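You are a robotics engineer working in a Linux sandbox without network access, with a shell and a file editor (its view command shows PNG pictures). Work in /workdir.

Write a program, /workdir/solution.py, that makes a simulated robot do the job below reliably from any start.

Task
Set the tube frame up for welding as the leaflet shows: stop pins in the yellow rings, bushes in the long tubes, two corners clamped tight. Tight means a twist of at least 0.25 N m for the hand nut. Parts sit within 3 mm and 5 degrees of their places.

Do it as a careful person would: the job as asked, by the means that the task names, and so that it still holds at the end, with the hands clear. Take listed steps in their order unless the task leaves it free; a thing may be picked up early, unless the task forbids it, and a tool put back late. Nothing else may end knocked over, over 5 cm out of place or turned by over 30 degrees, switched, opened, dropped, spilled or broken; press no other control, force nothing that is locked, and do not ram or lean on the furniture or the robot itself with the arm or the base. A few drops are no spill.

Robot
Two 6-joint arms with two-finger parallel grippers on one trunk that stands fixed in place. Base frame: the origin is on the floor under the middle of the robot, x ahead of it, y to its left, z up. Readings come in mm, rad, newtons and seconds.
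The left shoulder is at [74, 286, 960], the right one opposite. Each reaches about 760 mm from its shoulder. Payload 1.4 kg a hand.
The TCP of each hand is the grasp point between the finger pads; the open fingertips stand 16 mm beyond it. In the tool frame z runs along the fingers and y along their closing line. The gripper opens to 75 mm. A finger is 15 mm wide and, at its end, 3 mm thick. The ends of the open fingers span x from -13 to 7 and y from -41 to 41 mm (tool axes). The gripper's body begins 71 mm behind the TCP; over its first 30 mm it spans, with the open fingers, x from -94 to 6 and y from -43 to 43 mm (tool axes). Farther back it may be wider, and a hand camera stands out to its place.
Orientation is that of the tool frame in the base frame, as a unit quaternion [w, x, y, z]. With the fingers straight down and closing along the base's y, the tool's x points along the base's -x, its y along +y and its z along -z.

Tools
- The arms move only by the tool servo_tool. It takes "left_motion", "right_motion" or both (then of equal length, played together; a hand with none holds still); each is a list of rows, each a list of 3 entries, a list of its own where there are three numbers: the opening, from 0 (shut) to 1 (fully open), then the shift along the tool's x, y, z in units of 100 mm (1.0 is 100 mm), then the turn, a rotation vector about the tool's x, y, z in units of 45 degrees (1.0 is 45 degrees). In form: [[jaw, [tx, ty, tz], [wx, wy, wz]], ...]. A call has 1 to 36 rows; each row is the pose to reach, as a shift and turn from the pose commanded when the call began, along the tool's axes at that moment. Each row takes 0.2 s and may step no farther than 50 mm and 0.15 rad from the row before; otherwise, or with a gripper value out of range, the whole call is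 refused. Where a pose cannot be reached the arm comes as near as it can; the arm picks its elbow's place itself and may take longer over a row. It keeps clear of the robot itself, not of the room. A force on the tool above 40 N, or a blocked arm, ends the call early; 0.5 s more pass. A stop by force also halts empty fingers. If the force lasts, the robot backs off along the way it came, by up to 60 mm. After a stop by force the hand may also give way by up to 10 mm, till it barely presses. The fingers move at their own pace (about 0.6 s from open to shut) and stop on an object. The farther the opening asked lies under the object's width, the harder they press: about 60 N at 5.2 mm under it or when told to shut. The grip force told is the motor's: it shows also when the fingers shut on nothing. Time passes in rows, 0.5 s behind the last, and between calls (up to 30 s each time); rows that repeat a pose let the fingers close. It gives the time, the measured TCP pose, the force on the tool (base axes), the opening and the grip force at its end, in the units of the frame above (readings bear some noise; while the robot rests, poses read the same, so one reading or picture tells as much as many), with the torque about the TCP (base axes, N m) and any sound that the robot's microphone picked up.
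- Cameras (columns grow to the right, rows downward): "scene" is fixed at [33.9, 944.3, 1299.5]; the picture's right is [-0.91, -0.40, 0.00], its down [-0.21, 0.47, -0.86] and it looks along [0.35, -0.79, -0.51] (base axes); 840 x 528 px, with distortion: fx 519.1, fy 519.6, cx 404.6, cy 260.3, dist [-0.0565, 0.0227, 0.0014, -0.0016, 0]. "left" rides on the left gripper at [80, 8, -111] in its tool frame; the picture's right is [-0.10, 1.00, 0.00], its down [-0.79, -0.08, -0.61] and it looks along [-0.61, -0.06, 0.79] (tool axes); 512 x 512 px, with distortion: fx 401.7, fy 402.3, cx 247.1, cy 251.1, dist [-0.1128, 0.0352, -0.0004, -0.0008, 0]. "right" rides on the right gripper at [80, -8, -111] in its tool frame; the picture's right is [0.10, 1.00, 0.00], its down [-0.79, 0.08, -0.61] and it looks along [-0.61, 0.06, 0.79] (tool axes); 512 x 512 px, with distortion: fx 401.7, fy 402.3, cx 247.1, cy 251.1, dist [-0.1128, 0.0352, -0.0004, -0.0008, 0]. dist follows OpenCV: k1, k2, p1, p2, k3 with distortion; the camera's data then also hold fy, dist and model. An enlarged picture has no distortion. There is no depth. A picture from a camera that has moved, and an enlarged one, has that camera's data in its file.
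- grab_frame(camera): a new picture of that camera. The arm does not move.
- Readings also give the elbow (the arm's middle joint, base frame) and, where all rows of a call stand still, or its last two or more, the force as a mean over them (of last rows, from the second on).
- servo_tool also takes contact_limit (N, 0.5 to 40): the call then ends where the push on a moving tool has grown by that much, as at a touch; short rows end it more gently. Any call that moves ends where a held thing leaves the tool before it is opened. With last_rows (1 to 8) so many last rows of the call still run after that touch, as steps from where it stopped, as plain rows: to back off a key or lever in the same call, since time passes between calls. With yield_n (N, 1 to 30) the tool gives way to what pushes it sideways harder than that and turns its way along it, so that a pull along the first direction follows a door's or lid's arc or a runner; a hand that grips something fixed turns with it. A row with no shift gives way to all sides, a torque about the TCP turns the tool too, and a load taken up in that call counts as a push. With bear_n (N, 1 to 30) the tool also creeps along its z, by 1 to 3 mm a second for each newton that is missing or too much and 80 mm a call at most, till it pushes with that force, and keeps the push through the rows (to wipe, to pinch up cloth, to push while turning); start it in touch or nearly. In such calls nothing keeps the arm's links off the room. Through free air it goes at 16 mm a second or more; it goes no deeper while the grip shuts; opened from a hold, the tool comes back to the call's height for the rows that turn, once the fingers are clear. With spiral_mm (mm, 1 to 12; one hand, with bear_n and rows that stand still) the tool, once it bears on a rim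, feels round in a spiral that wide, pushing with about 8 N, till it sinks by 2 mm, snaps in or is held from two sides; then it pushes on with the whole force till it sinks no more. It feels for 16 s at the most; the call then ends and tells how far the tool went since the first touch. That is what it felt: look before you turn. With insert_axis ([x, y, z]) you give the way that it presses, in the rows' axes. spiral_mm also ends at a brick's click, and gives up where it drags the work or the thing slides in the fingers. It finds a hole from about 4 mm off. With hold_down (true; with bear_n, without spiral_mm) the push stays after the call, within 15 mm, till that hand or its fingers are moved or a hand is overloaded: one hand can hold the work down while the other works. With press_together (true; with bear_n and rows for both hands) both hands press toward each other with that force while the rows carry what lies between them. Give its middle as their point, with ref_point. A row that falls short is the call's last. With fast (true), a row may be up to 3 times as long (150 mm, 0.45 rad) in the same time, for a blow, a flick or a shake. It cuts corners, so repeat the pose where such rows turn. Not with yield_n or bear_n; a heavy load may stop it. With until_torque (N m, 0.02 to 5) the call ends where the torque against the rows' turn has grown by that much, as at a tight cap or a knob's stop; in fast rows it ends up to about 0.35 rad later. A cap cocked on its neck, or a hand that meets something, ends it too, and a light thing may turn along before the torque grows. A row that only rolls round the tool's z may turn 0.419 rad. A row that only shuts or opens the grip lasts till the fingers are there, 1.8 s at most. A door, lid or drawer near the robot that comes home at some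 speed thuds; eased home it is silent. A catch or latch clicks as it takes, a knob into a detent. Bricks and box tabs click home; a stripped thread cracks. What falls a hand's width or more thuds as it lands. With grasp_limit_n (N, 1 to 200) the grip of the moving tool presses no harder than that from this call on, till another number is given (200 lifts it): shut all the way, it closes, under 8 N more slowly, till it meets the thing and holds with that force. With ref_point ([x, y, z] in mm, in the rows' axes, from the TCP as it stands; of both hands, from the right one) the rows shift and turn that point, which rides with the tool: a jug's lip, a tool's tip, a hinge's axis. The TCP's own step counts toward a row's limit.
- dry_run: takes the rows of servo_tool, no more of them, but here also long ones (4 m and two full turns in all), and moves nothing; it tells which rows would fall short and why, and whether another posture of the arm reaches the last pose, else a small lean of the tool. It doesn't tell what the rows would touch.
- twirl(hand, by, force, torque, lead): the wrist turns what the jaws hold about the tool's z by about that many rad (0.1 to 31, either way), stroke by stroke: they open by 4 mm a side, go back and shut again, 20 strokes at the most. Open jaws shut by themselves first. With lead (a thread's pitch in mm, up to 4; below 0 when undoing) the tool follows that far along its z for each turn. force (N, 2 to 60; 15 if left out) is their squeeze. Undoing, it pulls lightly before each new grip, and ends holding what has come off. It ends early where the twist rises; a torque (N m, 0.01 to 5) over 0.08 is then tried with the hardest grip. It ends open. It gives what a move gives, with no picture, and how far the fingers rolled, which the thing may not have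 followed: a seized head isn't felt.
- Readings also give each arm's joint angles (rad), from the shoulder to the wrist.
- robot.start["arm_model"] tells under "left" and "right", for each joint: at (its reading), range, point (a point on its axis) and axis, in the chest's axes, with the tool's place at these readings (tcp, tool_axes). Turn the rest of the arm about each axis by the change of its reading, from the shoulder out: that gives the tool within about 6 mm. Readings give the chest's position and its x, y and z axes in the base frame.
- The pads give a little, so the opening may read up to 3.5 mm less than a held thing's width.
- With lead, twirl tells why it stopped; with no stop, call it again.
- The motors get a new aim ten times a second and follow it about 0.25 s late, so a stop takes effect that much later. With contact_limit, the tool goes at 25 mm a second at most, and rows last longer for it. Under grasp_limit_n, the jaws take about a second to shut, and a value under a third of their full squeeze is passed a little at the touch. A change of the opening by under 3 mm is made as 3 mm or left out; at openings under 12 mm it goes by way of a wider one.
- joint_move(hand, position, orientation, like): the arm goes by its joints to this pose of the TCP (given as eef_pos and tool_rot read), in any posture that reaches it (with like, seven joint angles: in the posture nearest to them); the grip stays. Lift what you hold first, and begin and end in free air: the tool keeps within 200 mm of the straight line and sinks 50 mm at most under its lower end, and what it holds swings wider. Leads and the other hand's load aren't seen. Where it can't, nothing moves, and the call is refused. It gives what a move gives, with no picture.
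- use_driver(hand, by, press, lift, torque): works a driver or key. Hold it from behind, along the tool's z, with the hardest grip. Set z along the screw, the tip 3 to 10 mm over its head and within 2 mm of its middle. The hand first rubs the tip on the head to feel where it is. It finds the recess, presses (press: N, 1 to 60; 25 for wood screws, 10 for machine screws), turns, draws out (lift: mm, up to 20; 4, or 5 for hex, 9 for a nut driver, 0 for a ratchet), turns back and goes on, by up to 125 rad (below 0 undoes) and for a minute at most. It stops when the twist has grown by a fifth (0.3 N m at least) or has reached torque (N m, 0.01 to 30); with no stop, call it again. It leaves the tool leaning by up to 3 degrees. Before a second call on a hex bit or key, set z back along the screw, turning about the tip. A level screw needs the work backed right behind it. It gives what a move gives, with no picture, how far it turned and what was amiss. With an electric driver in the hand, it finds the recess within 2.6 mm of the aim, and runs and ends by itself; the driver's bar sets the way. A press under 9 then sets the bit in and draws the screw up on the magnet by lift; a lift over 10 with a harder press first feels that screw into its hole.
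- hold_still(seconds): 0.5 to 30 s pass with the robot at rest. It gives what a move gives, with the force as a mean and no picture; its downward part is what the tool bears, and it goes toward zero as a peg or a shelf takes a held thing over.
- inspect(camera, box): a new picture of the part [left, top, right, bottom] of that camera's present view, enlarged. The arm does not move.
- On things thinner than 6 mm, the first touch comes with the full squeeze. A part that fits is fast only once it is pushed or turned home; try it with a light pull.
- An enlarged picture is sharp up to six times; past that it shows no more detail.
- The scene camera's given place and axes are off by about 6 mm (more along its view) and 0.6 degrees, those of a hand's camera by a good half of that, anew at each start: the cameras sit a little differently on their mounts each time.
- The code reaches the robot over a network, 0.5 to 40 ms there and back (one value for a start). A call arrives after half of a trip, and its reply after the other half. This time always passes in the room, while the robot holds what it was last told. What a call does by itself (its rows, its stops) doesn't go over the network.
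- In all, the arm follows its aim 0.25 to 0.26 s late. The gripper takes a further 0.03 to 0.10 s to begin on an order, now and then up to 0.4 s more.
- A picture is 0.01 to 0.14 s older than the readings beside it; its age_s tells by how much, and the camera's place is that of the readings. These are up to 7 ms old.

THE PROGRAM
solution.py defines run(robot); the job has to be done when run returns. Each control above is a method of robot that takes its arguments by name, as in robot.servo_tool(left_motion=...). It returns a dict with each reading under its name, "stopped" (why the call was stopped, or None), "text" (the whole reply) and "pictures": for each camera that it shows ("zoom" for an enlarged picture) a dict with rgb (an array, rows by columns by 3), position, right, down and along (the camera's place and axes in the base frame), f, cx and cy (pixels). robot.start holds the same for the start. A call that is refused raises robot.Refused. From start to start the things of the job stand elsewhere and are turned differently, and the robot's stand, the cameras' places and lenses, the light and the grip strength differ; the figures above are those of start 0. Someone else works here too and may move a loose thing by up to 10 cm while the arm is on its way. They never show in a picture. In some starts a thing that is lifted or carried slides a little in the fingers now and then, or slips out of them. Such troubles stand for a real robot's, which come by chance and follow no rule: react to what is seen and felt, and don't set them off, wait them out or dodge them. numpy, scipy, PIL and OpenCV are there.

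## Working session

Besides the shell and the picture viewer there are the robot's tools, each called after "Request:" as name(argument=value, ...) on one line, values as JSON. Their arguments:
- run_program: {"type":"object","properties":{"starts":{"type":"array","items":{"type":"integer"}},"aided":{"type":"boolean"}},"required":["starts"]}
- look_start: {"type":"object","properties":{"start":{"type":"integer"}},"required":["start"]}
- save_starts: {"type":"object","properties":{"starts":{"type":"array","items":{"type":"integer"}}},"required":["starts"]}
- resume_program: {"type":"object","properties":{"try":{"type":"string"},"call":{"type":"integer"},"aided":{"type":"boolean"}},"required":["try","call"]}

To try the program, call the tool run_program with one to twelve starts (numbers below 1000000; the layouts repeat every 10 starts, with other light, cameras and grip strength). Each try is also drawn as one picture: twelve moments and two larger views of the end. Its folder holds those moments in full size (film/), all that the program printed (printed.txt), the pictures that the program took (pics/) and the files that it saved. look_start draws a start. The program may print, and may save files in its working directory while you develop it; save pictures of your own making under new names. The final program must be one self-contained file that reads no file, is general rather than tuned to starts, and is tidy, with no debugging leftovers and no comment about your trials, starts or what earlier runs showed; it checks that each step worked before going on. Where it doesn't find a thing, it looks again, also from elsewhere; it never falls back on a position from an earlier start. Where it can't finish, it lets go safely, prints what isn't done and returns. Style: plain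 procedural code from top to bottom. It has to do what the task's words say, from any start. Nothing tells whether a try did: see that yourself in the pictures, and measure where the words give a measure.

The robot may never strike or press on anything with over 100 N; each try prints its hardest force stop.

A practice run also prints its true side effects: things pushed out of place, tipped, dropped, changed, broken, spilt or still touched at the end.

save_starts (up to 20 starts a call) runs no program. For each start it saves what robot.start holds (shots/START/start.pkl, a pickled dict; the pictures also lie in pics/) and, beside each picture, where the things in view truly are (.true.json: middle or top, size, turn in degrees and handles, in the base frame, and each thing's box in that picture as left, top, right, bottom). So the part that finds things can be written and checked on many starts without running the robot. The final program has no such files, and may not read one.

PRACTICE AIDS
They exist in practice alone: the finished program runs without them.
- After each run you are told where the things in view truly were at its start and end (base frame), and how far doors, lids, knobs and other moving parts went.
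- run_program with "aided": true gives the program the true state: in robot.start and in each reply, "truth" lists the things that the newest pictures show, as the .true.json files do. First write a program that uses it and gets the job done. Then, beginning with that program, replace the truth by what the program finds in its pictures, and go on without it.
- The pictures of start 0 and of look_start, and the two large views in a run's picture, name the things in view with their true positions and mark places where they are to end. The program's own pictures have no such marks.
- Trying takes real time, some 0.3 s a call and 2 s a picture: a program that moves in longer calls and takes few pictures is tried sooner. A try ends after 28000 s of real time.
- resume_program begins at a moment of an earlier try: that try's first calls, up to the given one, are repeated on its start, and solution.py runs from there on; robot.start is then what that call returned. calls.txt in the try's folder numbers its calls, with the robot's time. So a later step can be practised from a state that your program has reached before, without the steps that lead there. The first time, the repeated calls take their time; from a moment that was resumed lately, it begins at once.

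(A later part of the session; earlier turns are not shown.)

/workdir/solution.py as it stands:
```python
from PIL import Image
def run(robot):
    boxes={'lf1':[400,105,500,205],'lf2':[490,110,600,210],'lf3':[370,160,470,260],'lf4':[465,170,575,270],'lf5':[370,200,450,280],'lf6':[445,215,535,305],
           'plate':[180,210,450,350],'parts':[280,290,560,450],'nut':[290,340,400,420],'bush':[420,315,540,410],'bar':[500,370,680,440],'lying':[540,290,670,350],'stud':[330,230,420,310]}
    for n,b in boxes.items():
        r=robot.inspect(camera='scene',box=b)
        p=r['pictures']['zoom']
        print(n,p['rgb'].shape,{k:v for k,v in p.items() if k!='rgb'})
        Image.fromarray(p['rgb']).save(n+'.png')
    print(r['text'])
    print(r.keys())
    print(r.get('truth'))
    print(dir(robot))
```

View /workdir/pics/m1.png

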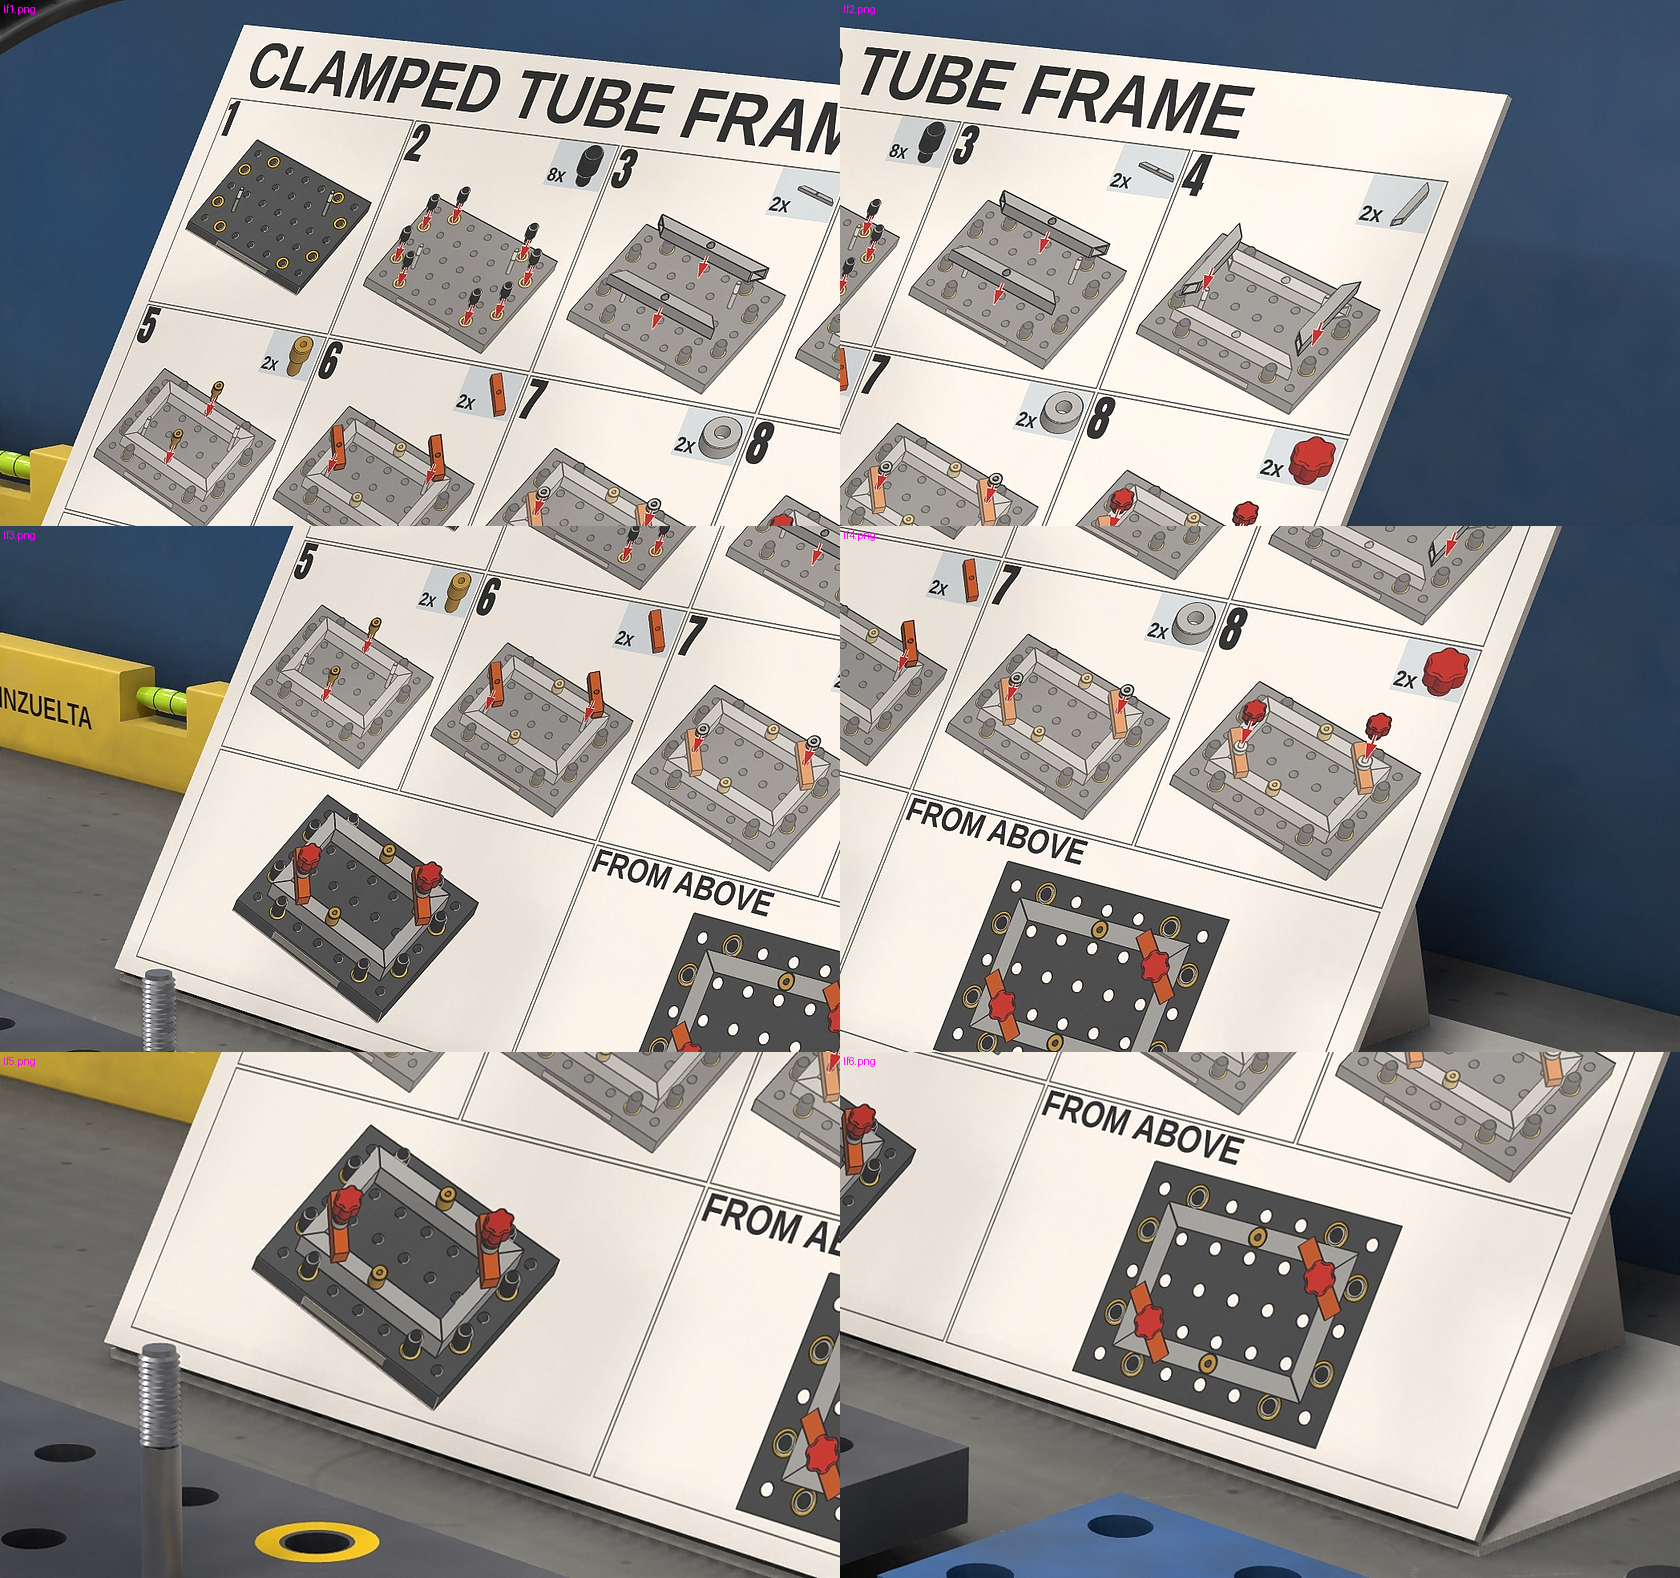

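View /workdir/pics/m2.png

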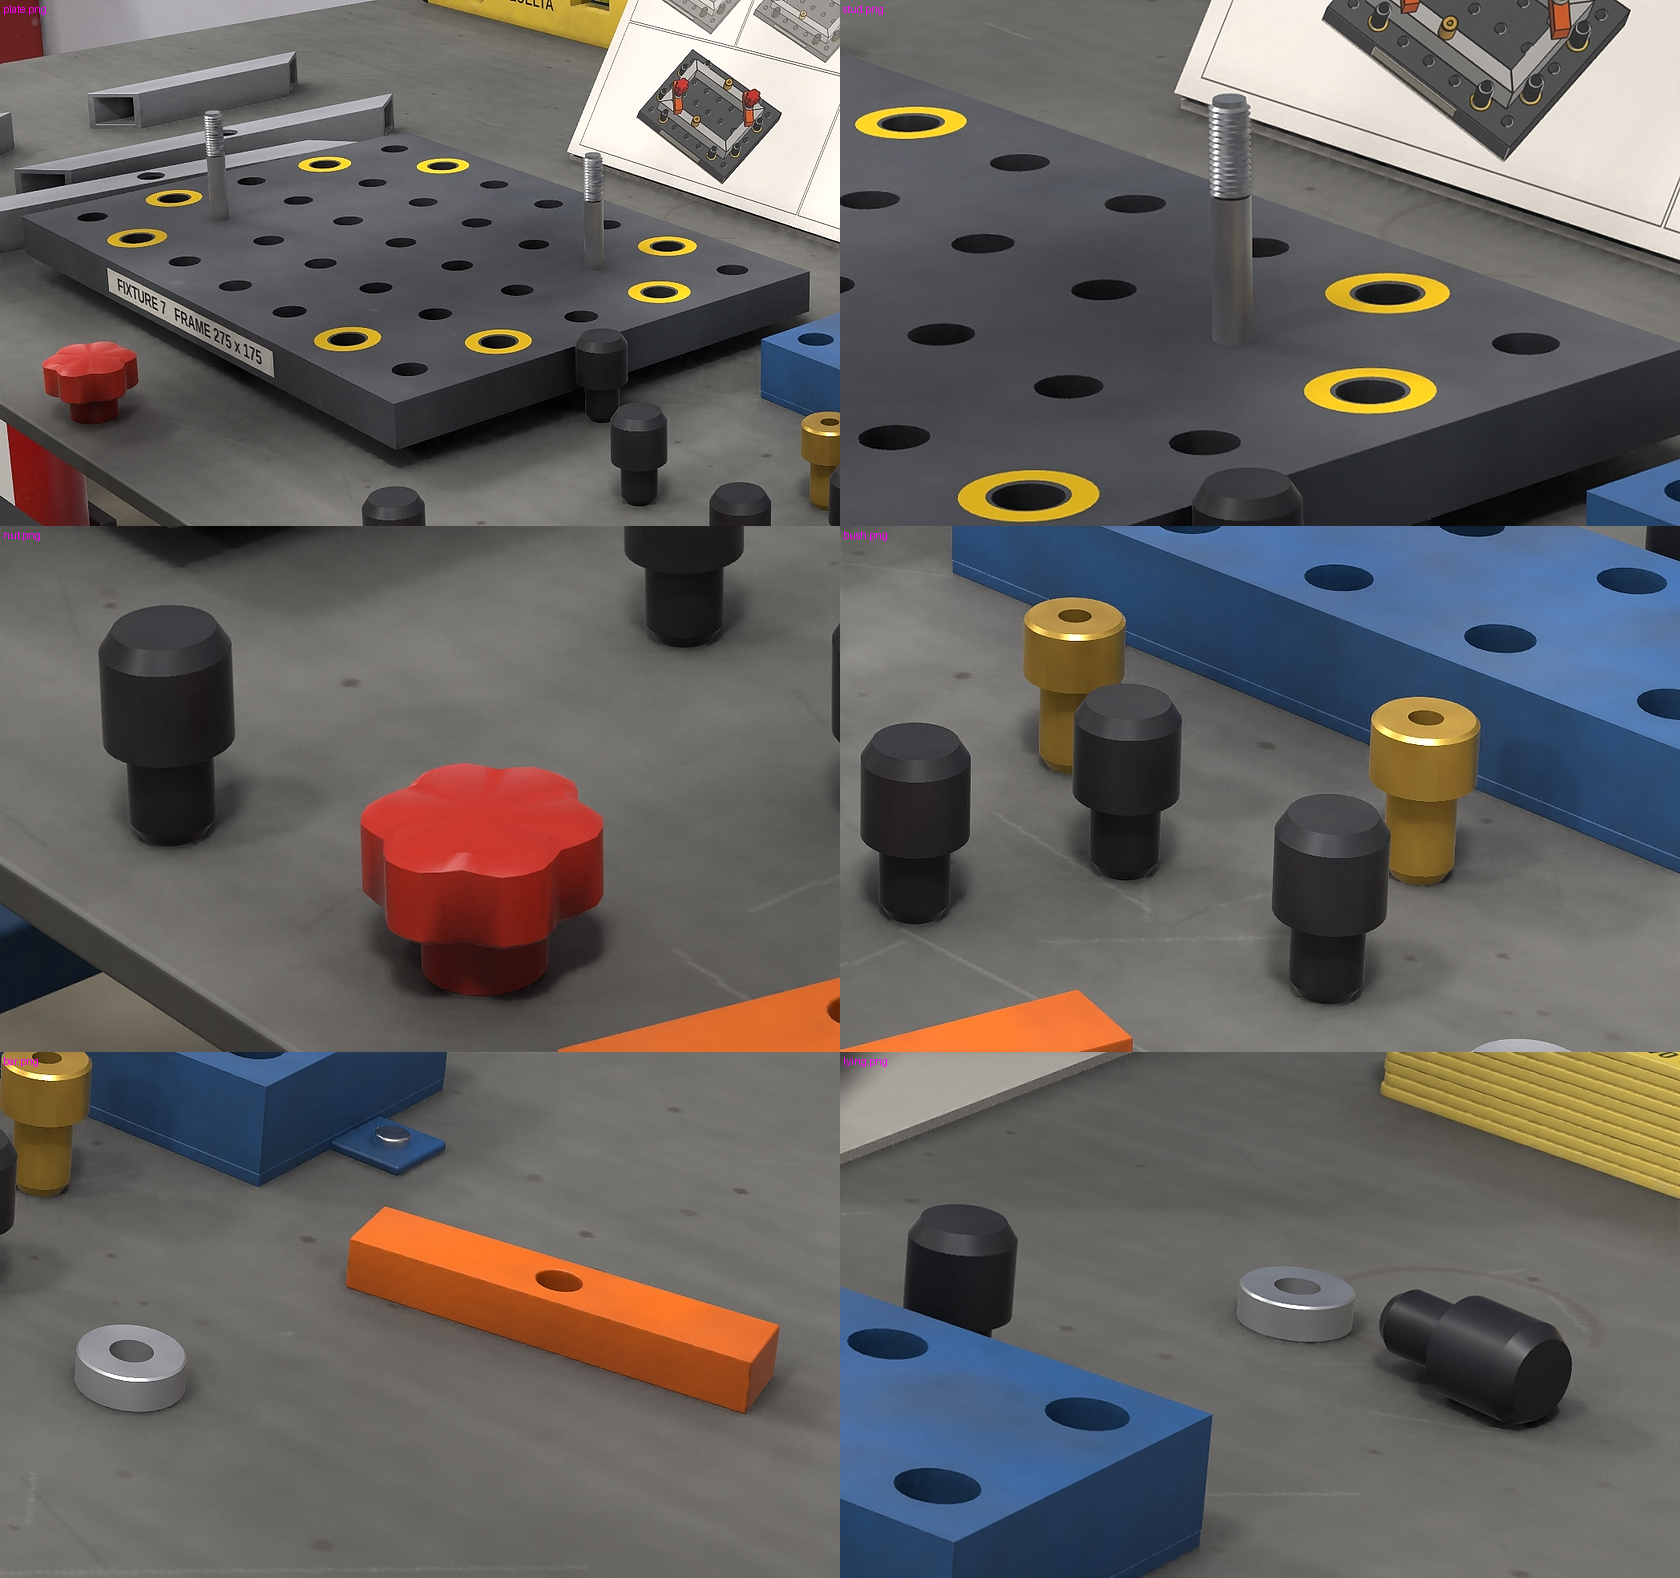

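```bash
cd /workdir; cat > t1.py <<'E'
import pickle, json, numpy as np, cv2
from scipy.optimize import least_squares
np.set_printoptions(precision=1,suppress=True,linewidth=200)
def ray(p,uv):
    K=np.array([[p['f'],0,p['cx']],[0,p.get('fy',p['f']),p['cy']],[0,0,1]])
    n=cv2.undistortPoints(np.array(uv,float).reshape(-1,1,2),K,np.array(p.get('dist',np.zeros(5)))).reshape(-1,2)
    return n[:,:1]*p['right']+n[:,1:]*p['down']+p['along']
def onz(p,uv,z):
    d=ray(p,uv); return p['position']+d*((z-p['position'][2])/d[:,2])[:,None]
for s in range(20):
    S=pickle.load(open(f'shots/{s}/start.pkl','rb'))
    p=S['pictures']['scene']
    hsv=cv2.cvtColor(p['rgb'],cv2.COLOR_RGB2HSV)
    m=((hsv[...,0]>17)&(hsv[...,0]<36)&(hsv[...,1]>100)&(hsv[...,2]>90)).astype(np.uint8)
    m=cv2.morphologyEx(m,cv2.MORPH_CLOSE,np.ones((3,3)))
    n,l,st,c=cv2.connectedComponentsWithStats(m)
    ok=[i for i in range(1,n) if 10<st[i,4]<250 and st[i,2]>1.3*st[i,3]]
    P=onz(p,c[ok],775)[:,:2]
    R=np.array([(a*150,b*50) for a in(1,-1) for b in (1,-1)]+[(a*100,b*100) for a in(1,-1) for b in (1,-1)],float)[:,::-1]
    best=(1e9,)
    for q in P:
        for r in R:
            for a in np.radians(np.arange(-30,31,1)):
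                M=np.array([[np.cos(a),-np.sin(a)],[np.sin(a),np.cos(a)]])
                t=q-M@r; W=R@M.T+t
                e=np.minimum(np.linalg.norm(W[:,None]-P[None],axis=2).min(1),20).mean()
                if e<best[0]: best=(e,t,np.degrees(a))
    th=json.load(open(f'shots/{s}/pics/000_scene.true.json'))['things']
    print(s,'plate',round(best[0],1),best[1],round(best[2]),'cam',p['position'],round(p['f']),'hands',S['left_eef_pos'],S['right_eef_pos'],S['chest position'],th[0]['centre'], S['pictures']['left']['f'],S['pictures']['right']['f'])
E
python t1.py
```

```text
0 plate 3.7 [477.4 108.6] 0 cam [  33.9  944.3 1299.5] 519 hands [266.8, 61.3, 998.0] [223.9, -499.8, 995.9] [0.1, 0.1, 960.2] [313.0, -107.0, 760.0] 401.7 401.7
1 plate 1.5 [ 382.  -186.9] 0 cam [ -183.  -1456.4  1346.6] 686 hands [306.7, 301.5, 997.0] [158.1, -539.1, 996.3] [-0.1, 0.0, 960.3] [541.0, -132.0, 760.0] 401.7 401.7
2 plate 3.8 [532.6  52.8] 0 cam [ -69.7 -842.2 1129.4] 686 hands [269.8, 26.2, 999.8] [312.1, -241.8, 1026.2] [0.1, -0.0, 960.0] [509.0, -140.0, 760.0] 401.7 401.7
3 plate 5.9 [476.2 121.4] 0 cam [ 109.3 1161.5 1101.3] 686 hands [268.7, 54.1, 998.0] [287.4, -170.2, 997.9] [0.1, 0.1, 959.8] [448.0, -357.0, 760.0] 401.7 401.7
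4 plate 2.1 [536.5  42.2] -1 cam [  69.1  959.8 1355.9] 620 hands [267.6, 58.9, 998.2] [318.5, -232.4, 997.9] [0.1, -0.0, 960.0] [331.0, -110.0, 760.0] 401.7 401.7
5 plate 2.5 [427.  117.1] 1 cam [-143.  1386.  1377.7] 686 hands [259.5, 83.5, 996.9] [288.4, -166.9, 997.3] [-0.1, -0.0, 960.0] [449.0, -218.0, 760.0] 401.7 401.7
6 plate 6.5 [478.3 127.2] 1 cam [  58.6 1085.6 1268.7] 615 hands [296.4, 151.0, 998.0] [301.7, -139.1, 997.2] [0.0, 0.0, 959.9] [638.0, 63.0, 760.0] 401.7 401.7
7 plate 2.4 [ 376.2 -185.9] 1 cam [ -146.6 -1027.5  1239.8] 585 hands [305.9, 302.0, 996.2] [291.3, -441.4, 998.0] [0.3, -0.1, 959.9] [247.0, -394.0, 760.0] 401.7 401.7
8 plate 5.5 [500.5  99. ] 1 cam [ 383.5 1062.1 1354. ] 508 hands [272.8, 33.0, 998.6] [326.5, -297.3, 1022.6] [-0.1, -0.1, 960.2] [372.0, -256.0, 760.0] 401.7 401.7
9 plate 3.2 [527.8  69.2] 0 cam [ 159.4 1363.  1335.1] 686 hands [308.3, 127.6, 998.7] [248.2, -478.6, 996.7] [-0.2, 0.1, 959.9] [520.0, -458.0, 760.0] 401.7 401.7
10 plate 4.2 [486.6  95.4] 0 cam [ -273.6 -1096.5  1315. ] 686 hands [271.0, 36.9, 998.5] [313.6, -236.2, 997.3] [0.0, -0.0, 960.0] [313.0, -107.0, 760.0] 401.7 401.7
11 plate 8.4 [ 394.6 -144.8] 0 cam [  -50.1 -1524.   1289.8] 686 hands [306.6, 300.0, 1021.2] [159.3, -545.5, 1020.4] [0.2, 0.1, 959.9] [541.0, -132.0, 760.0] 401.7 401.7
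12 plate 4.9 [523.4  65. ] 0 cam [ -39.5  788.3 1191.3] 577 hands [269.4, 48.7, 998.4] [210.7, -515.5, 996.4] [-0.2, -0.0, 960.0] [509.0, -140.0, 760.0] 401.7 401.7
13 plate 6.6 [475.1  66.9] -1 cam [  -8.8 1474.1 1225.7] 686 hands [286.9, 424.2, 995.8] [309.9, -244.1, 997.9] [0.0, 0.2, 960.0] [448.0, -357.0, 760.0] 401.7 401.7
14 plate 3.4 [523.1  45.8] -1 cam [ 328.8 1024.7 1348. ] 557 hands [268.9, 50.8, 998.2] [318.9, -231.9, 997.9] [0.0, -0.1, 960.0] [331.0, -110.0, 760.0] 401.7 401.7
15 plate 4.9 [437.2  86.3] 1 cam [  39.2 -829.  1312.5] 686 hands [265.6, 59.3, 997.8] [292.8, -158.3, 997.0] [0.1, -0.0, 959.8] [449.0, -218.0, 760.0] 401.7 401.7
16 plate 6.5 [484.7 139.1] 1 cam [ -86.2 -768.4 1229.8] 686 hands [248.4, 111.9, 1020.8] [305.8, -129.8, 997.4] [-0.2, 0.1, 960.1] [638.0, 63.0, 760.0] 401.7 401.7
17 plate 4.5 [ 384.3 -190.1] -1 cam [-360.6 -854.7 1221.8] 622 hands [305.8, 302.4, 997.2] [158.3, -538.5, 997.8] [0.0, -0.1, 960.1] [247.0, -394.0, 760.0] 401.7 401.7
18 plate 4.1 [472.6 101.5] 0 cam [ -69.5 1350.7 1276.4] 686 hands [272.8, 31.5, 999.0] [290.1, -267.6, 997.6] [-0.1, 0.0, 959.9] [372.0, -256.0, 760.0] 401.7 401.7
19 plate 6.6 [517.3  86.6] 0 cam [  32.6 1299.1 1420.9] 686 hands [263.1, 76.4, 998.0] [248.6, -479.3, 996.6] [-0.1, 0.1, 960.0] [520.0, -458.0, 760.0] 401.7 401.7
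```

```bash
cd /workdir; cat > t2.py <<'E'
import pickle, json, numpy as np
from scipy.spatial.transform import Rotation as Rot
np.set_printoptions(precision=2,suppress=True,linewidth=200)
for s in [0,1,2,13]:
  S=pickle.load(open(f'shots/{s}/start.pkl','rb'))
  for h in ['left','right']:
    m=S['arm_model'][h]
    idx=[0,1,3,4,5,6]
    P=np.array(m['point'])[idx];A=np.array(m['axis'])[idx];q=np.array(m['at'])[idx]
    tcp=np.array(m['tcp']);T=np.array(m['tool_axes']).T
    q0=np.array([0,0,np.pi/2,np.pi/2,np.pi/2,0])
    for i in range(6):
        R=Rot.from_rotvec(A[i]/np.linalg.norm(A[i])*(q0[i]-q[i])).as_matrix()
        P[i+1:]=(P[i+1:]-P[i])@R.T+P[i];A[i+1:]=A[i+1:]@R.T;tcp=R@(tcp-P[i])+P[i];T=R@T
    print(s,h,P.ravel(),tcp); print('    ',A.ravel(),T.ravel())
E
python t2.py
```

```text
0 left [ 60.   300.   -40.9   79.94 299.99   0.    79.99 299.93 264.   324.96 300.02 324.02 364.48 300.   250.03 324.99 300.01 214.72] [281.06 300.05  83.7 ]
     [ 0.  0. -1. -0.  1.  0. -0.  1.  0. -0.  1. -0.  1.  0.  0. -0. -0.  1.] [-1. -0.  0. -0.  1.  0. -0.  0. -1.]
0 right [  60.   -300.    -40.9    80.02 -300.      0.     80.01 -299.96  264.04  324.96 -299.95  324.03  364.52 -300.03  250.01  324.99 -300.07  214.73] [ 280.99 -300.01   83.75]
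     [ 0.  0.  1.  0.  1.  0.  0.  1. -0.  0.  1.  0. -1.  0. -0.  0. -0. -1.] [-1.  0.  0.  0.  1. -0. -0. -0. -1.]
1 left [ 60.   300.   -40.9   80.   299.97   0.    79.96 299.95 263.98 324.98 299.99 324.07 364.53 299.94 250.08 324.97 300.01 214.76] [281.05 299.99  83.77]
     [ 0.  0. -1.  0.  1.  0.  0.  1. -0.  0.  1.  0.  1. -0.  0. -0.  0.  1.] [-1.  0.  0.  0.  1. -0. -0. -0. -1.]
1 right [  60.   -300.    -40.9    79.96 -299.96    0.     80.02 -299.96  264.04  324.94 -299.98  324.02  364.47 -299.96  249.97  324.97 -300.    214.72] [ 281.02 -300.07   83.73]
     [ 0.  0.  1. -0.  1.  0. -0.  1. -0. -0.  1. -0. -1. -0. -0.  0.  0. -1.] [-1. -0.  0. -0.  1.  0. -0.  0. -1.]
2 left [ 60.   300.   -40.9   80.02 300.01   0.    79.96 299.94 264.03 325.01 299.98 323.95 364.47 300.   250.02 325.01 300.05 214.65] [280.96 300.02  83.65]
     [ 0.  0. -1. -0.  1.  0. -0.  1.  0. -0.  1.  0.  1.  0.  0. -0. -0.  1.] [-1.  0.  0.  0.  1.  0. -0.  0. -1.]
2 right [  60.   -300.    -40.9    79.96 -299.97   -0.     79.97 -299.98  264.02  324.99 -299.98  323.95  364.49 -299.94  249.96  324.98 -300.    214.65] [ 280.95 -300.03   83.68]
     [ 0.  0.  1. -0.  1.  0. -0.  1. -0. -0.  1. -0. -1. -0.  0. -0. -0. -1.] [-1. -0. -0. -0.  1. -0.  0. -0. -1.]
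13 left [ 60.   300.   -40.9   79.96 299.99   0.    80.02 300.   263.98 324.97 299.94 324.   364.49 300.04 250.03 324.98 299.97 214.7 ] [281.01 300.03  83.75]
     [ 0.  0. -1.  0.  1.  0.  0.  1.  0.  0.  1. -0.  1. -0. -0. -0.  0.  1.] [-1.  0.  0.  0.  1. -0.  0. -0. -1.]
13 right [  60.   -300.    -40.9    80.04 -299.94    0.     80.05 -300.01  263.96  324.98 -299.9   324.02  364.53 -299.98  249.95  324.98 -300.02  214.72] [ 280.99 -299.97   83.64]
     [ 0.  0.  1. -0.  1.  0. -0.  1.  0. -0.  1.  0. -1. -0.  0. -0.  0. -1.] [-1. -0. -0. -0.  1.  0.  0.  0. -1.]
```

```bash
cd /workdir; cat > kin.py <<'E'
import numpy as np
from scipy.spatial.transform import Rotation as Rot
LO=np.array([-2.58,-1.535,0.26,-1.535,0.035,-2.059]);HI=np.array([2.58,2.059,3.054,1.535,3.106,2.059])
SIDE={'left':1,'right':-1}
def rot(v): return Rot.from_rotvec(v).as_matrix()
def canon(hand,q7):
    q=np.array(q7,float)[[0,1,3,4,5,6]]
    if hand=='left':
        q[0]=-q[0];q[4]=np.pi-q[4];q[5]=-q[5]
    return q
def fk(hand,q,frames=False):
    R=rot([0,0,q[0]]);p=np.array([60,300*SIDE[hand],960.]);pts=[p];ax=[R[:,2]]
    p=p+R@[20,0,0];pts.append(p);ax.append(R[:,1]);R=R@rot([0,q[1],0])
    p=p+R@[0,0,264];pts.append(p);ax.append(R[:,1]);R=R@rot([0,q[2]-np.pi/2,0])
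    p=p+R@[245,0,60];pts.append(p);ax.append(R[:,1]);R=R@rot([0,q[3]-np.pi/2,0])
    p=p+R@[0,0,-74];pts.append(p);ax.append(-R[:,0]);R=R@rot([np.pi/2-q[4],0,0])
    pts.append(p);ax.append(-R[:,2]);R=R@rot([0,0,-q[5]])@np.diag([-1,1,-1])
    p=p+R@[44,0,166.3]
    return (p,R,np.array(pts),np.array(ax)) if frames else (p,R)
def ik(hand,p,R):
    """p (...,3), R (...,3,3) -> q (...,6), slack in mm of stretch"""
    x,z=R[...,0],R[...,2]
    w=p-44*x-166.3*z-[60,300*SIDE[hand],960]
    q1=np.arctan2(w[...,1],w[...,0]);c,s=np.cos(q1),np.sin(q1)
    zr,zn,zz=z[...,0]*c+z[...,1]*s,-z[...,0]*s+z[...,1]*c,z[...,2]
    pitch=np.arctan2(zr,-zz)
    q5=np.pi/2-np.arcsin(np.clip(zn,-1,1))
    a=np.stack([np.cos(pitch)*c,np.cos(pitch)*s,np.sin(pitch)],-1)
    q6=np.arctan2((R[...,1]*a).sum(-1),-(x*a).sum(-1))
    r=np.hypot(w[...,0],w[...,1])-20-74*np.sin(pitch);h=w[...,2]+74*np.cos(pitch)
    d=np.hypot(r,h);L=np.hypot(245,60)
    b=np.arccos(np.clip((d*d-264**2-L*L)/(2*264*L),-1,1))
    q2=np.arctan2(r,h)-np.arctan2(L*np.sin(b),264+L*np.cos(b))
    q3=b+np.arctan2(60,245)
    q4=np.pi-pitch-q2-q3
    return np.stack([q1,q2,q3,q4,q5,q6],-1),264+L-d
if __name__=='__main__':
    import pickle
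    np.set_printoptions(precision=3,suppress=True,linewidth=200)
    S=pickle.load(open('shots/0/start.pkl','rb'))
    for h in SIDE:
        q=canon(h,S[h+'_joint angles']);p,R=fk(h,q);print(q,p,S[h+'_eef_pos'],ik(h,p,R))
        q=np.array([.3,.5,1,.7,1.2,.9]);print(ik(h,*fk(h,q)))
    # straight-down reach
    for z in [750,790,820,850,880,920,960]:
        out=[]
        for yaw in [0,45,90,115]:
            best=0
            for r in range(250,700,2):
                R=rot([0,0,np.radians(yaw)])@np.diag([-1,1,-1])
                q,sl=ik('right',np.array([60+r,-300,z]),R)
                if sl>2 and (q>LO).all() and (q<HI).all(): best=r
            out.append(best)
        print(z,out)
    for tilt in [10,20,30,40,50]:
      for z in [760,800,850,900]:
        out=[]
        for yaw in [0,20,40,60,80,100,120,140,160,180]:
          for sg in [1,-1]:
            best=0
            R=rot([0,0,np.radians(yaw)])@rot([0,-sg*np.radians(tilt),0])@np.diag([-1,1,-1])
            rs=np.arange(200,800,2.)
            q,sl=ik('right',np.stack([60+rs,-300+0*rs,z+0*rs],1),R)
            ok=(sl>2)&(q>LO).all(1)&(q<HI).all(1)
            out.append(int(rs[ok].max()) if ok.any() else 0)
        print('tilt',tilt,'z',z,'camlow',out[::2],'camhigh',out[1::2])
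E
python kin.py
```

```text
[-0.764  0.286  1.424  1.426  1.568 -0.761] [266.769  60.61  998.13 ] [266.8, 61.3, 998.0] (array([-0.764,  0.286,  1.424,  1.426,  1.568, -0.761]), np.float64(87.775592587853))
(array([0.3, 0.5, 1. , 0.7, 1.2, 0.9]), np.float64(36.78996033021667))
[-0.761  0.058  1.703  1.375  1.581 -0.754] [ 223.8   -499.932  995.995] [223.9, -499.8, 995.9] (array([-0.761,  0.058,  1.703,  1.375,  1.581, -0.754]), np.float64(131.9582182398106))
(array([0.3, 0.5, 1. , 0.7, 1.2, 0.9]), np.float64(36.78996033021667))
750 [488, 500, 530, 550]
790 [484, 496, 526, 546]
820 [480, 492, 522, 540]
850 [472, 484, 514, 534]
880 [462, 474, 504, 524]
920 [440, 452, 482, 500]
960 [406, 418, 448, 468]
tilt 10 z 760 camlow [530, 530, 530, 530, 532, 532, 306, 0, 0, 0] camhigh [448, 452, 464, 484, 512, 540, 570, 0, 0, 0]
tilt 10 z 800 camlow [524, 524, 526, 526, 526, 526, 306, 0, 0, 0] camhigh [442, 448, 460, 480, 508, 536, 566, 0, 0, 0]
tilt 10 z 850 camlow [514, 514, 514, 514, 516, 516, 306, 0, 0, 0] camhigh [426, 430, 446, 468, 498, 528, 556, 0, 0, 0]
tilt 10 z 900 camlow [498, 498, 498, 498, 496, 492, 306, 0, 0, 0] camhigh [394, 400, 416, 442, 474, 510, 542, 0, 0, 0]
tilt 20 z 760 camlow [572, 570, 562, 552, 538, 522, 0, 0, 0, 0] camhigh [404, 412, 432, 460, 498, 542, 586, 220, 0, 0]
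tilt 20 z 800 camlow [568, 566, 558, 546, 532, 518, 0, 0, 0, 0] camhigh [394, 402, 422, 456, 494, 538, 582, 220, 0, 0]
tilt 20 z 850 camlow [558, 554, 548, 536, 522, 504, 0, 0, 0, 0] camhigh [370, 378, 402, 438, 484, 530, 574, 220, 0, 0]
tilt 20 z 900 camlow [542, 538, 532, 520, 504, 476, 0, 0, 0, 0] camhigh [332, 340, 366, 406, 460, 516, 560, 220, 0, 0]
tilt 30 z 760 camlow [614, 610, 594, 572, 542, 512, 0, 0, 0, 0] camhigh [356, 364, 390, 432, 482, 538, 598, 256, 0, 0]
tilt 30 z 800 camlow [610, 606, 590, 566, 536, 506, 0, 0, 0, 0] camhigh [342, 352, 378, 422, 480, 538, 596, 256, 0, 0]
tilt 30 z 850 camlow [602, 596, 580, 556, 526, 488, 0, 0, 0, 0] camhigh [314, 324, 352, 402, 468, 530, 590, 256, 0, 0]
tilt 30 z 900 camlow [586, 580, 566, 540, 510, 454, 0, 0, 0, 0] camhigh [266, 276, 308, 364, 440, 518, 578, 256, 0, 0]
tilt 40 z 760 camlow [654, 646, 624, 590, 542, 496, 0, 0, 0, 0] camhigh [306, 316, 344, 394, 464, 532, 606, 278, 0, 0]
tilt 40 z 800 camlow [652, 644, 622, 586, 538, 486, 0, 0, 0, 0] camhigh [290, 300, 330, 384, 460, 534, 608, 278, 0, 0]
tilt 40 z 850 camlow [644, 636, 614, 576, 530, 462, 0, 0, 0, 0] camhigh [258, 268, 300, 358, 444, 530, 604, 278, 0, 0]
tilt 40 z 900 camlow [630, 624, 600, 562, 514, 422, 0, 0, 0, 0] camhigh [206, 216, 248, 312, 412, 520, 596, 278, 0, 0]
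tilt 50 z 760 camlow [688, 680, 652, 606, 540, 0, 0, 0, 0, 0] camhigh [258, 266, 294, 350, 434, 524, 614, 284, 0, 0]
tilt 50 z 800 camlow [688, 680, 652, 604, 538, 0, 0, 0, 0, 0] camhigh [242, 250, 280, 336, 428, 526, 618, 284, 0, 0]
tilt 50 z 850 camlow [684, 674, 646, 596, 530, 0, 0, 0, 0, 0] camhigh [210, 218, 248, 306, 408, 526, 616, 284, 0, 0]
tilt 50 z 900 camlow [672, 664, 634, 582, 514, 0, 0, 0, 0, 0] camhigh [0, 0, 0, 252, 370, 518, 610, 284, 0, 0]
```

```bash
cd /workdir; (cat kin.py | sed '/^if __name__/,$d'; cat <<'E'
import time, pickle
def quat(R):
    x,y,z,w=Rot.from_matrix(R).as_quat(); return [w,x,y,z]
def unquat(q): return Rot.from_quat([q[1],q[2],q[3],q[0]]).as_matrix()
def down(yaw,tilt=0): return rot([0,0,np.radians(yaw)])@rot([0,-np.radians(tilt),0])@np.diag([-1.,1,-1])
def run(robot):
    np.set_printoptions(precision=2,suppress=True,linewidth=200)
    def show(tag,r,t0):
        print('=====',tag,round(time.time()-t0,2),list(r.get('pictures',{}) or {}),r['stopped']);print(r['text'])
    t0=time.time();r=robot.joint_move(hand='right',position=[400,-300,900],orientation=quat(down(0,10)));show('jm',r,t0)
    print(r.keys())
    t0=time.time();r=robot.servo_tool(right_motion=[[1,[0,0,0],[0,0,0]]]);show('still',r,t0)
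    t0=time.time();r=robot.servo_tool(right_motion=[[1,[0,0.3,0],[0,0,0]]]);show('y30',r,t0)
    t0=time.time();r=robot.dry_run(right_motion=[[1,[0,0.3,0],[0,0,0]],[1,[-4,0.3,0],[0,0,0]]]);show('dry',r,t0)
    t0=time.time();r=robot.hold_still(seconds=1);show('hold',r,t0)
    t0=time.time();r=robot.grab_frame(camera='right');show('grab',r,t0)
    t0=time.time();r=robot.inspect(camera='right',box=[128,128,384,384]);show('insp',r,t0)
    print(r['pictures']['zoom']['rgb'].shape,r['pictures']['zoom']['f'])
    t0=time.time();r=robot.inspect(camera='right',box=[0,0,512,512]);show('insp',r,t0)
    print(r['pictures']['zoom']['rgb'].shape,r['pictures']['zoom']['f'])
    for ax in range(3):
        for sg in (1,-1):
            for k in range(6):
                d=[0,0,0];d[ax]=0.02*sg
                t0=time.time();r=robot.servo_tool(right_motion=[[1,d,[0,0,0]]])
                print(ax,sg,round(time.time()-t0,2),r['t'],r['right_eef_pos'],r['right_joint angles'],r['right_wrist_force'])
    t0=time.time();r=robot.servo_tool(right_motion=[[1,[0,0,0],[0,0,0]]]*36);show('still36',r,t0)
E
) > solution.py
```

```text
(no output)
```

Request:
run_program(starts=[0])

```text
start 0: the program ran to its end; ended at 38 s after 45 calls; force stops 0; side effects: none; picture: runs/003_start0/film.png
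truly, at the start (base frame, mm): stop pin middle [313.0, -107.0, 760.0], turned 51.0 degrees; stop pin middle [700.0, -170.0, 760.0], turned -135.0 degrees; stop pin middle [505.0, -374.0, 760.0], turned 91.0 degrees; stop pin middle [496.0, -248.0, 760.0], turned -127.0 degrees; stop pin middle [686.0, -276.0, 760.0], turned -146.0 degrees; stop pin middle [398.0, -315.0, 760.0], turned 119.0 degrees; stop pin middle [555.0, -397.0, 752.0], turned -180.0 degrees; stop pin middle [667.0, -241.0, 752.0], turned 90.0 degrees; long tube middle [477.0, 293.0, 752.0], turned 0.0 degrees; long tube middle [587.0, 356.0, 752.0], turned 5.0 degrees; short tube middle [377.0, 566.0, 752.0], turned -14.0 degrees; short tube middle [575.0, 445.0, 752.0], turned -11.0 degrees; bronze bush middle [625.0, -454.0, 759.0], turned 106.0 degrees; clamp bar middle [490.0, -158.0, 747.0], turned -106.0 degrees; thick washer middle [740.0, -374.0, 744.0], turned -96.0 degrees; bronze bush middle [642.0, -334.0, 751.0], turned 84.0 degrees
truly, at the end (base frame, mm): stop pin middle [313.0, -107.0, 760.0], turned 51.0 degrees; stop pin middle [700.0, -170.0, 760.0], turned -135.0 degrees; stop pin middle [505.0, -374.0, 760.0], turned 91.0 degrees; stop pin middle [496.0, -248.0, 760.0], turned -127.0 degrees; stop pin middle [686.0, -276.0, 760.0], turned -146.0 degrees; stop pin middle [398.0, -315.0, 760.0], turned 119.0 degrees; stop pin middle [555.0, -397.0, 752.0], turned -180.0 degrees; stop pin middle [667.0, -241.0, 752.0], turned 90.0 degrees; long tube middle [477.0, 293.0, 752.0], turned 0.0 degrees; long tube middle [587.0, 356.0, 752.0], turned 5.0 degrees; short tube middle [377.0, 566.0, 752.0], turned -14.0 degrees; short tube middle [575.0, 445.0, 752.0], turned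 -11.0 degrees; bronze bush middle [625.0, -454.0, 759.0], turned 106.0 degrees; clamp bar middle [490.0, -158.0, 747.0], turned -106.0 degrees; thick washer middle [740.0, -374.0, 744.0], turned -96.0 degrees; bronze bush middle [642.0, -334.0, 751.0], turned 84.0 degrees
3, -0.6]
1 -1 0.54 19.2 [399.9, -262.5, 901.5] [0.103, 0.304, 0.0, 1.772, 0.89, 1.585, 0.101] [-1.6, 1.0, 0.4]
1 -1 0.47 20.0 [400.1, -264.3, 901.6] [0.098, 0.304, 0.0, 1.772, 0.89, 1.585, 0.096] [-1.1, 0.0, 0.9]
1 -1 0.45 20.7 [400.2, -266.4, 901.6] [0.094, 0.305, 0.0, 1.772, 0.89, 1.585, 0.093] [-0.7, 0.6, -0.2]
1 -1 1.33 21.4 [400.3, -268.7, 901.7] [0.087, 0.304, 0.0, 1.772, 0.888, 1.585, 0.086] [1.9, 0.9, 0.1]
2 1 0.45 22.1 [401.2, -268.6, 901.3] [0.087, 0.305, 0.0, 1.772, 0.885, 1.585, 0.086] [-0.5, 0.5, 0.7]
2 1 0.6 22.8 [401.8, -268.8, 900.4] [0.087, 0.305, 0.0, 1.775, 0.878, 1.585, 0.086] [0.5, 0.4, 1.3]
2 1 0.6 23.5 [401.7, -268.8, 897.6] [0.087, 0.307, 0.0, 1.782, 0.867, 1.585, 0.086] [0.9, 0.8, 0.7]
2 1 0.61 24.2 [402.4, -268.8, 895.8] [0.087, 0.312, 0.0, 1.784, 0.864, 1.585, 0.086] [0.4, 0.5, 0.7]
2 1 0.55 25.0 [402.8, -268.7, 893.5] [0.087, 0.316, 0.0, 1.787, 0.855, 1.585, 0.086] [0.8, 0.2, 1.4]
2 1 0.65 25.7 [402.5, -268.5, 892.1] [0.087, 0.318, 0.0, 1.794, 0.848, 1.585, 0.086] [-1.6, 0.3, 0.1]
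2 -1 1.35 26.4 [402.2, -268.5, 892.2] [0.087, 0.318, 0.0, 1.792, 0.85, 1.585, 0.086] [-2.0, 0.0, 0.1]
2 -1 0.46 27.1 [401.0, -269.0, 892.2] [0.087, 0.316, 0.0, 1.792, 0.855, 1.585, 0.086] [0.2, -0.2, 1.5]
2 -1 0.55 27.8 [399.5, -268.9, 892.6] [0.087, 0.318, 0.0, 1.792, 0.862, 1.585, 0.086] [-1.6, 0.5, -0.9]
2 -1 0.55 28.6 [399.2, -268.5, 893.3] [0.087, 0.316, 0.0, 1.789, 0.867, 1.585, 0.086] [-1.1, 0.4, -1.8]
2 -1 0.55 29.3 [399.3, -268.7, 895.0] [0.087, 0.316, 0.0, 1.782, 0.878, 1.585, 0.086] [-1.6, 0.2, -0.5]
2 -1 0.55 30.0 [398.0, -268.7, 895.4] [0.087, 0.316, 0.0, 1.78, 0.883, 1.585, 0.086] [0.0, 0.3, -0.6]
===== still36 4.77 [] None
t: 37.7
left_eef_pos: [266.9, 61.3, 998.0]
left_tool_rot: [0.003, 0.001, 1.0, 0.0]
left_wrist_force: [-0.6, 1.0, -0.1]
left_mean force: [0.08, 0.07, -0.03]
left_ft_torque: [0.03, 0.01, 0.0]
left_width: 74.9
left_grasp_force: 0.1
left_joint angles: [0.763, 0.286, 0.0, 1.426, 1.426, 1.574, 0.761]
left_elbow: [128.1, 235.1, 1213.0]
right_eef_pos: [398.5, -268.7, 895.8]
right_tool_rot: [0.082, -0.001, 0.997, 0.0]
right_wrist_force: [-0.2, 0.1, -0.3]
right_mean force: [-0.39, 0.05, -1.1]
right_ft_torque: [0.0, 0.0, -0.02]
right_width: 74.9
right_grasp_force: 0.0
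right_joint angles: [0.087, 0.316, 0.0, 1.78, 0.883, 1.585, 0.086]
right_elbow: [162.0, -291.1, 1211.1]
right joints allow a turn about the tool's z of: [1.92, -2.269]
chest position: [0.1, 0.1, 960.2]
chest axes: [[1.0, 0.0, 0.0], [0.0, 1.0, 0.0], [0.0, 0.0, 1.0]]
```

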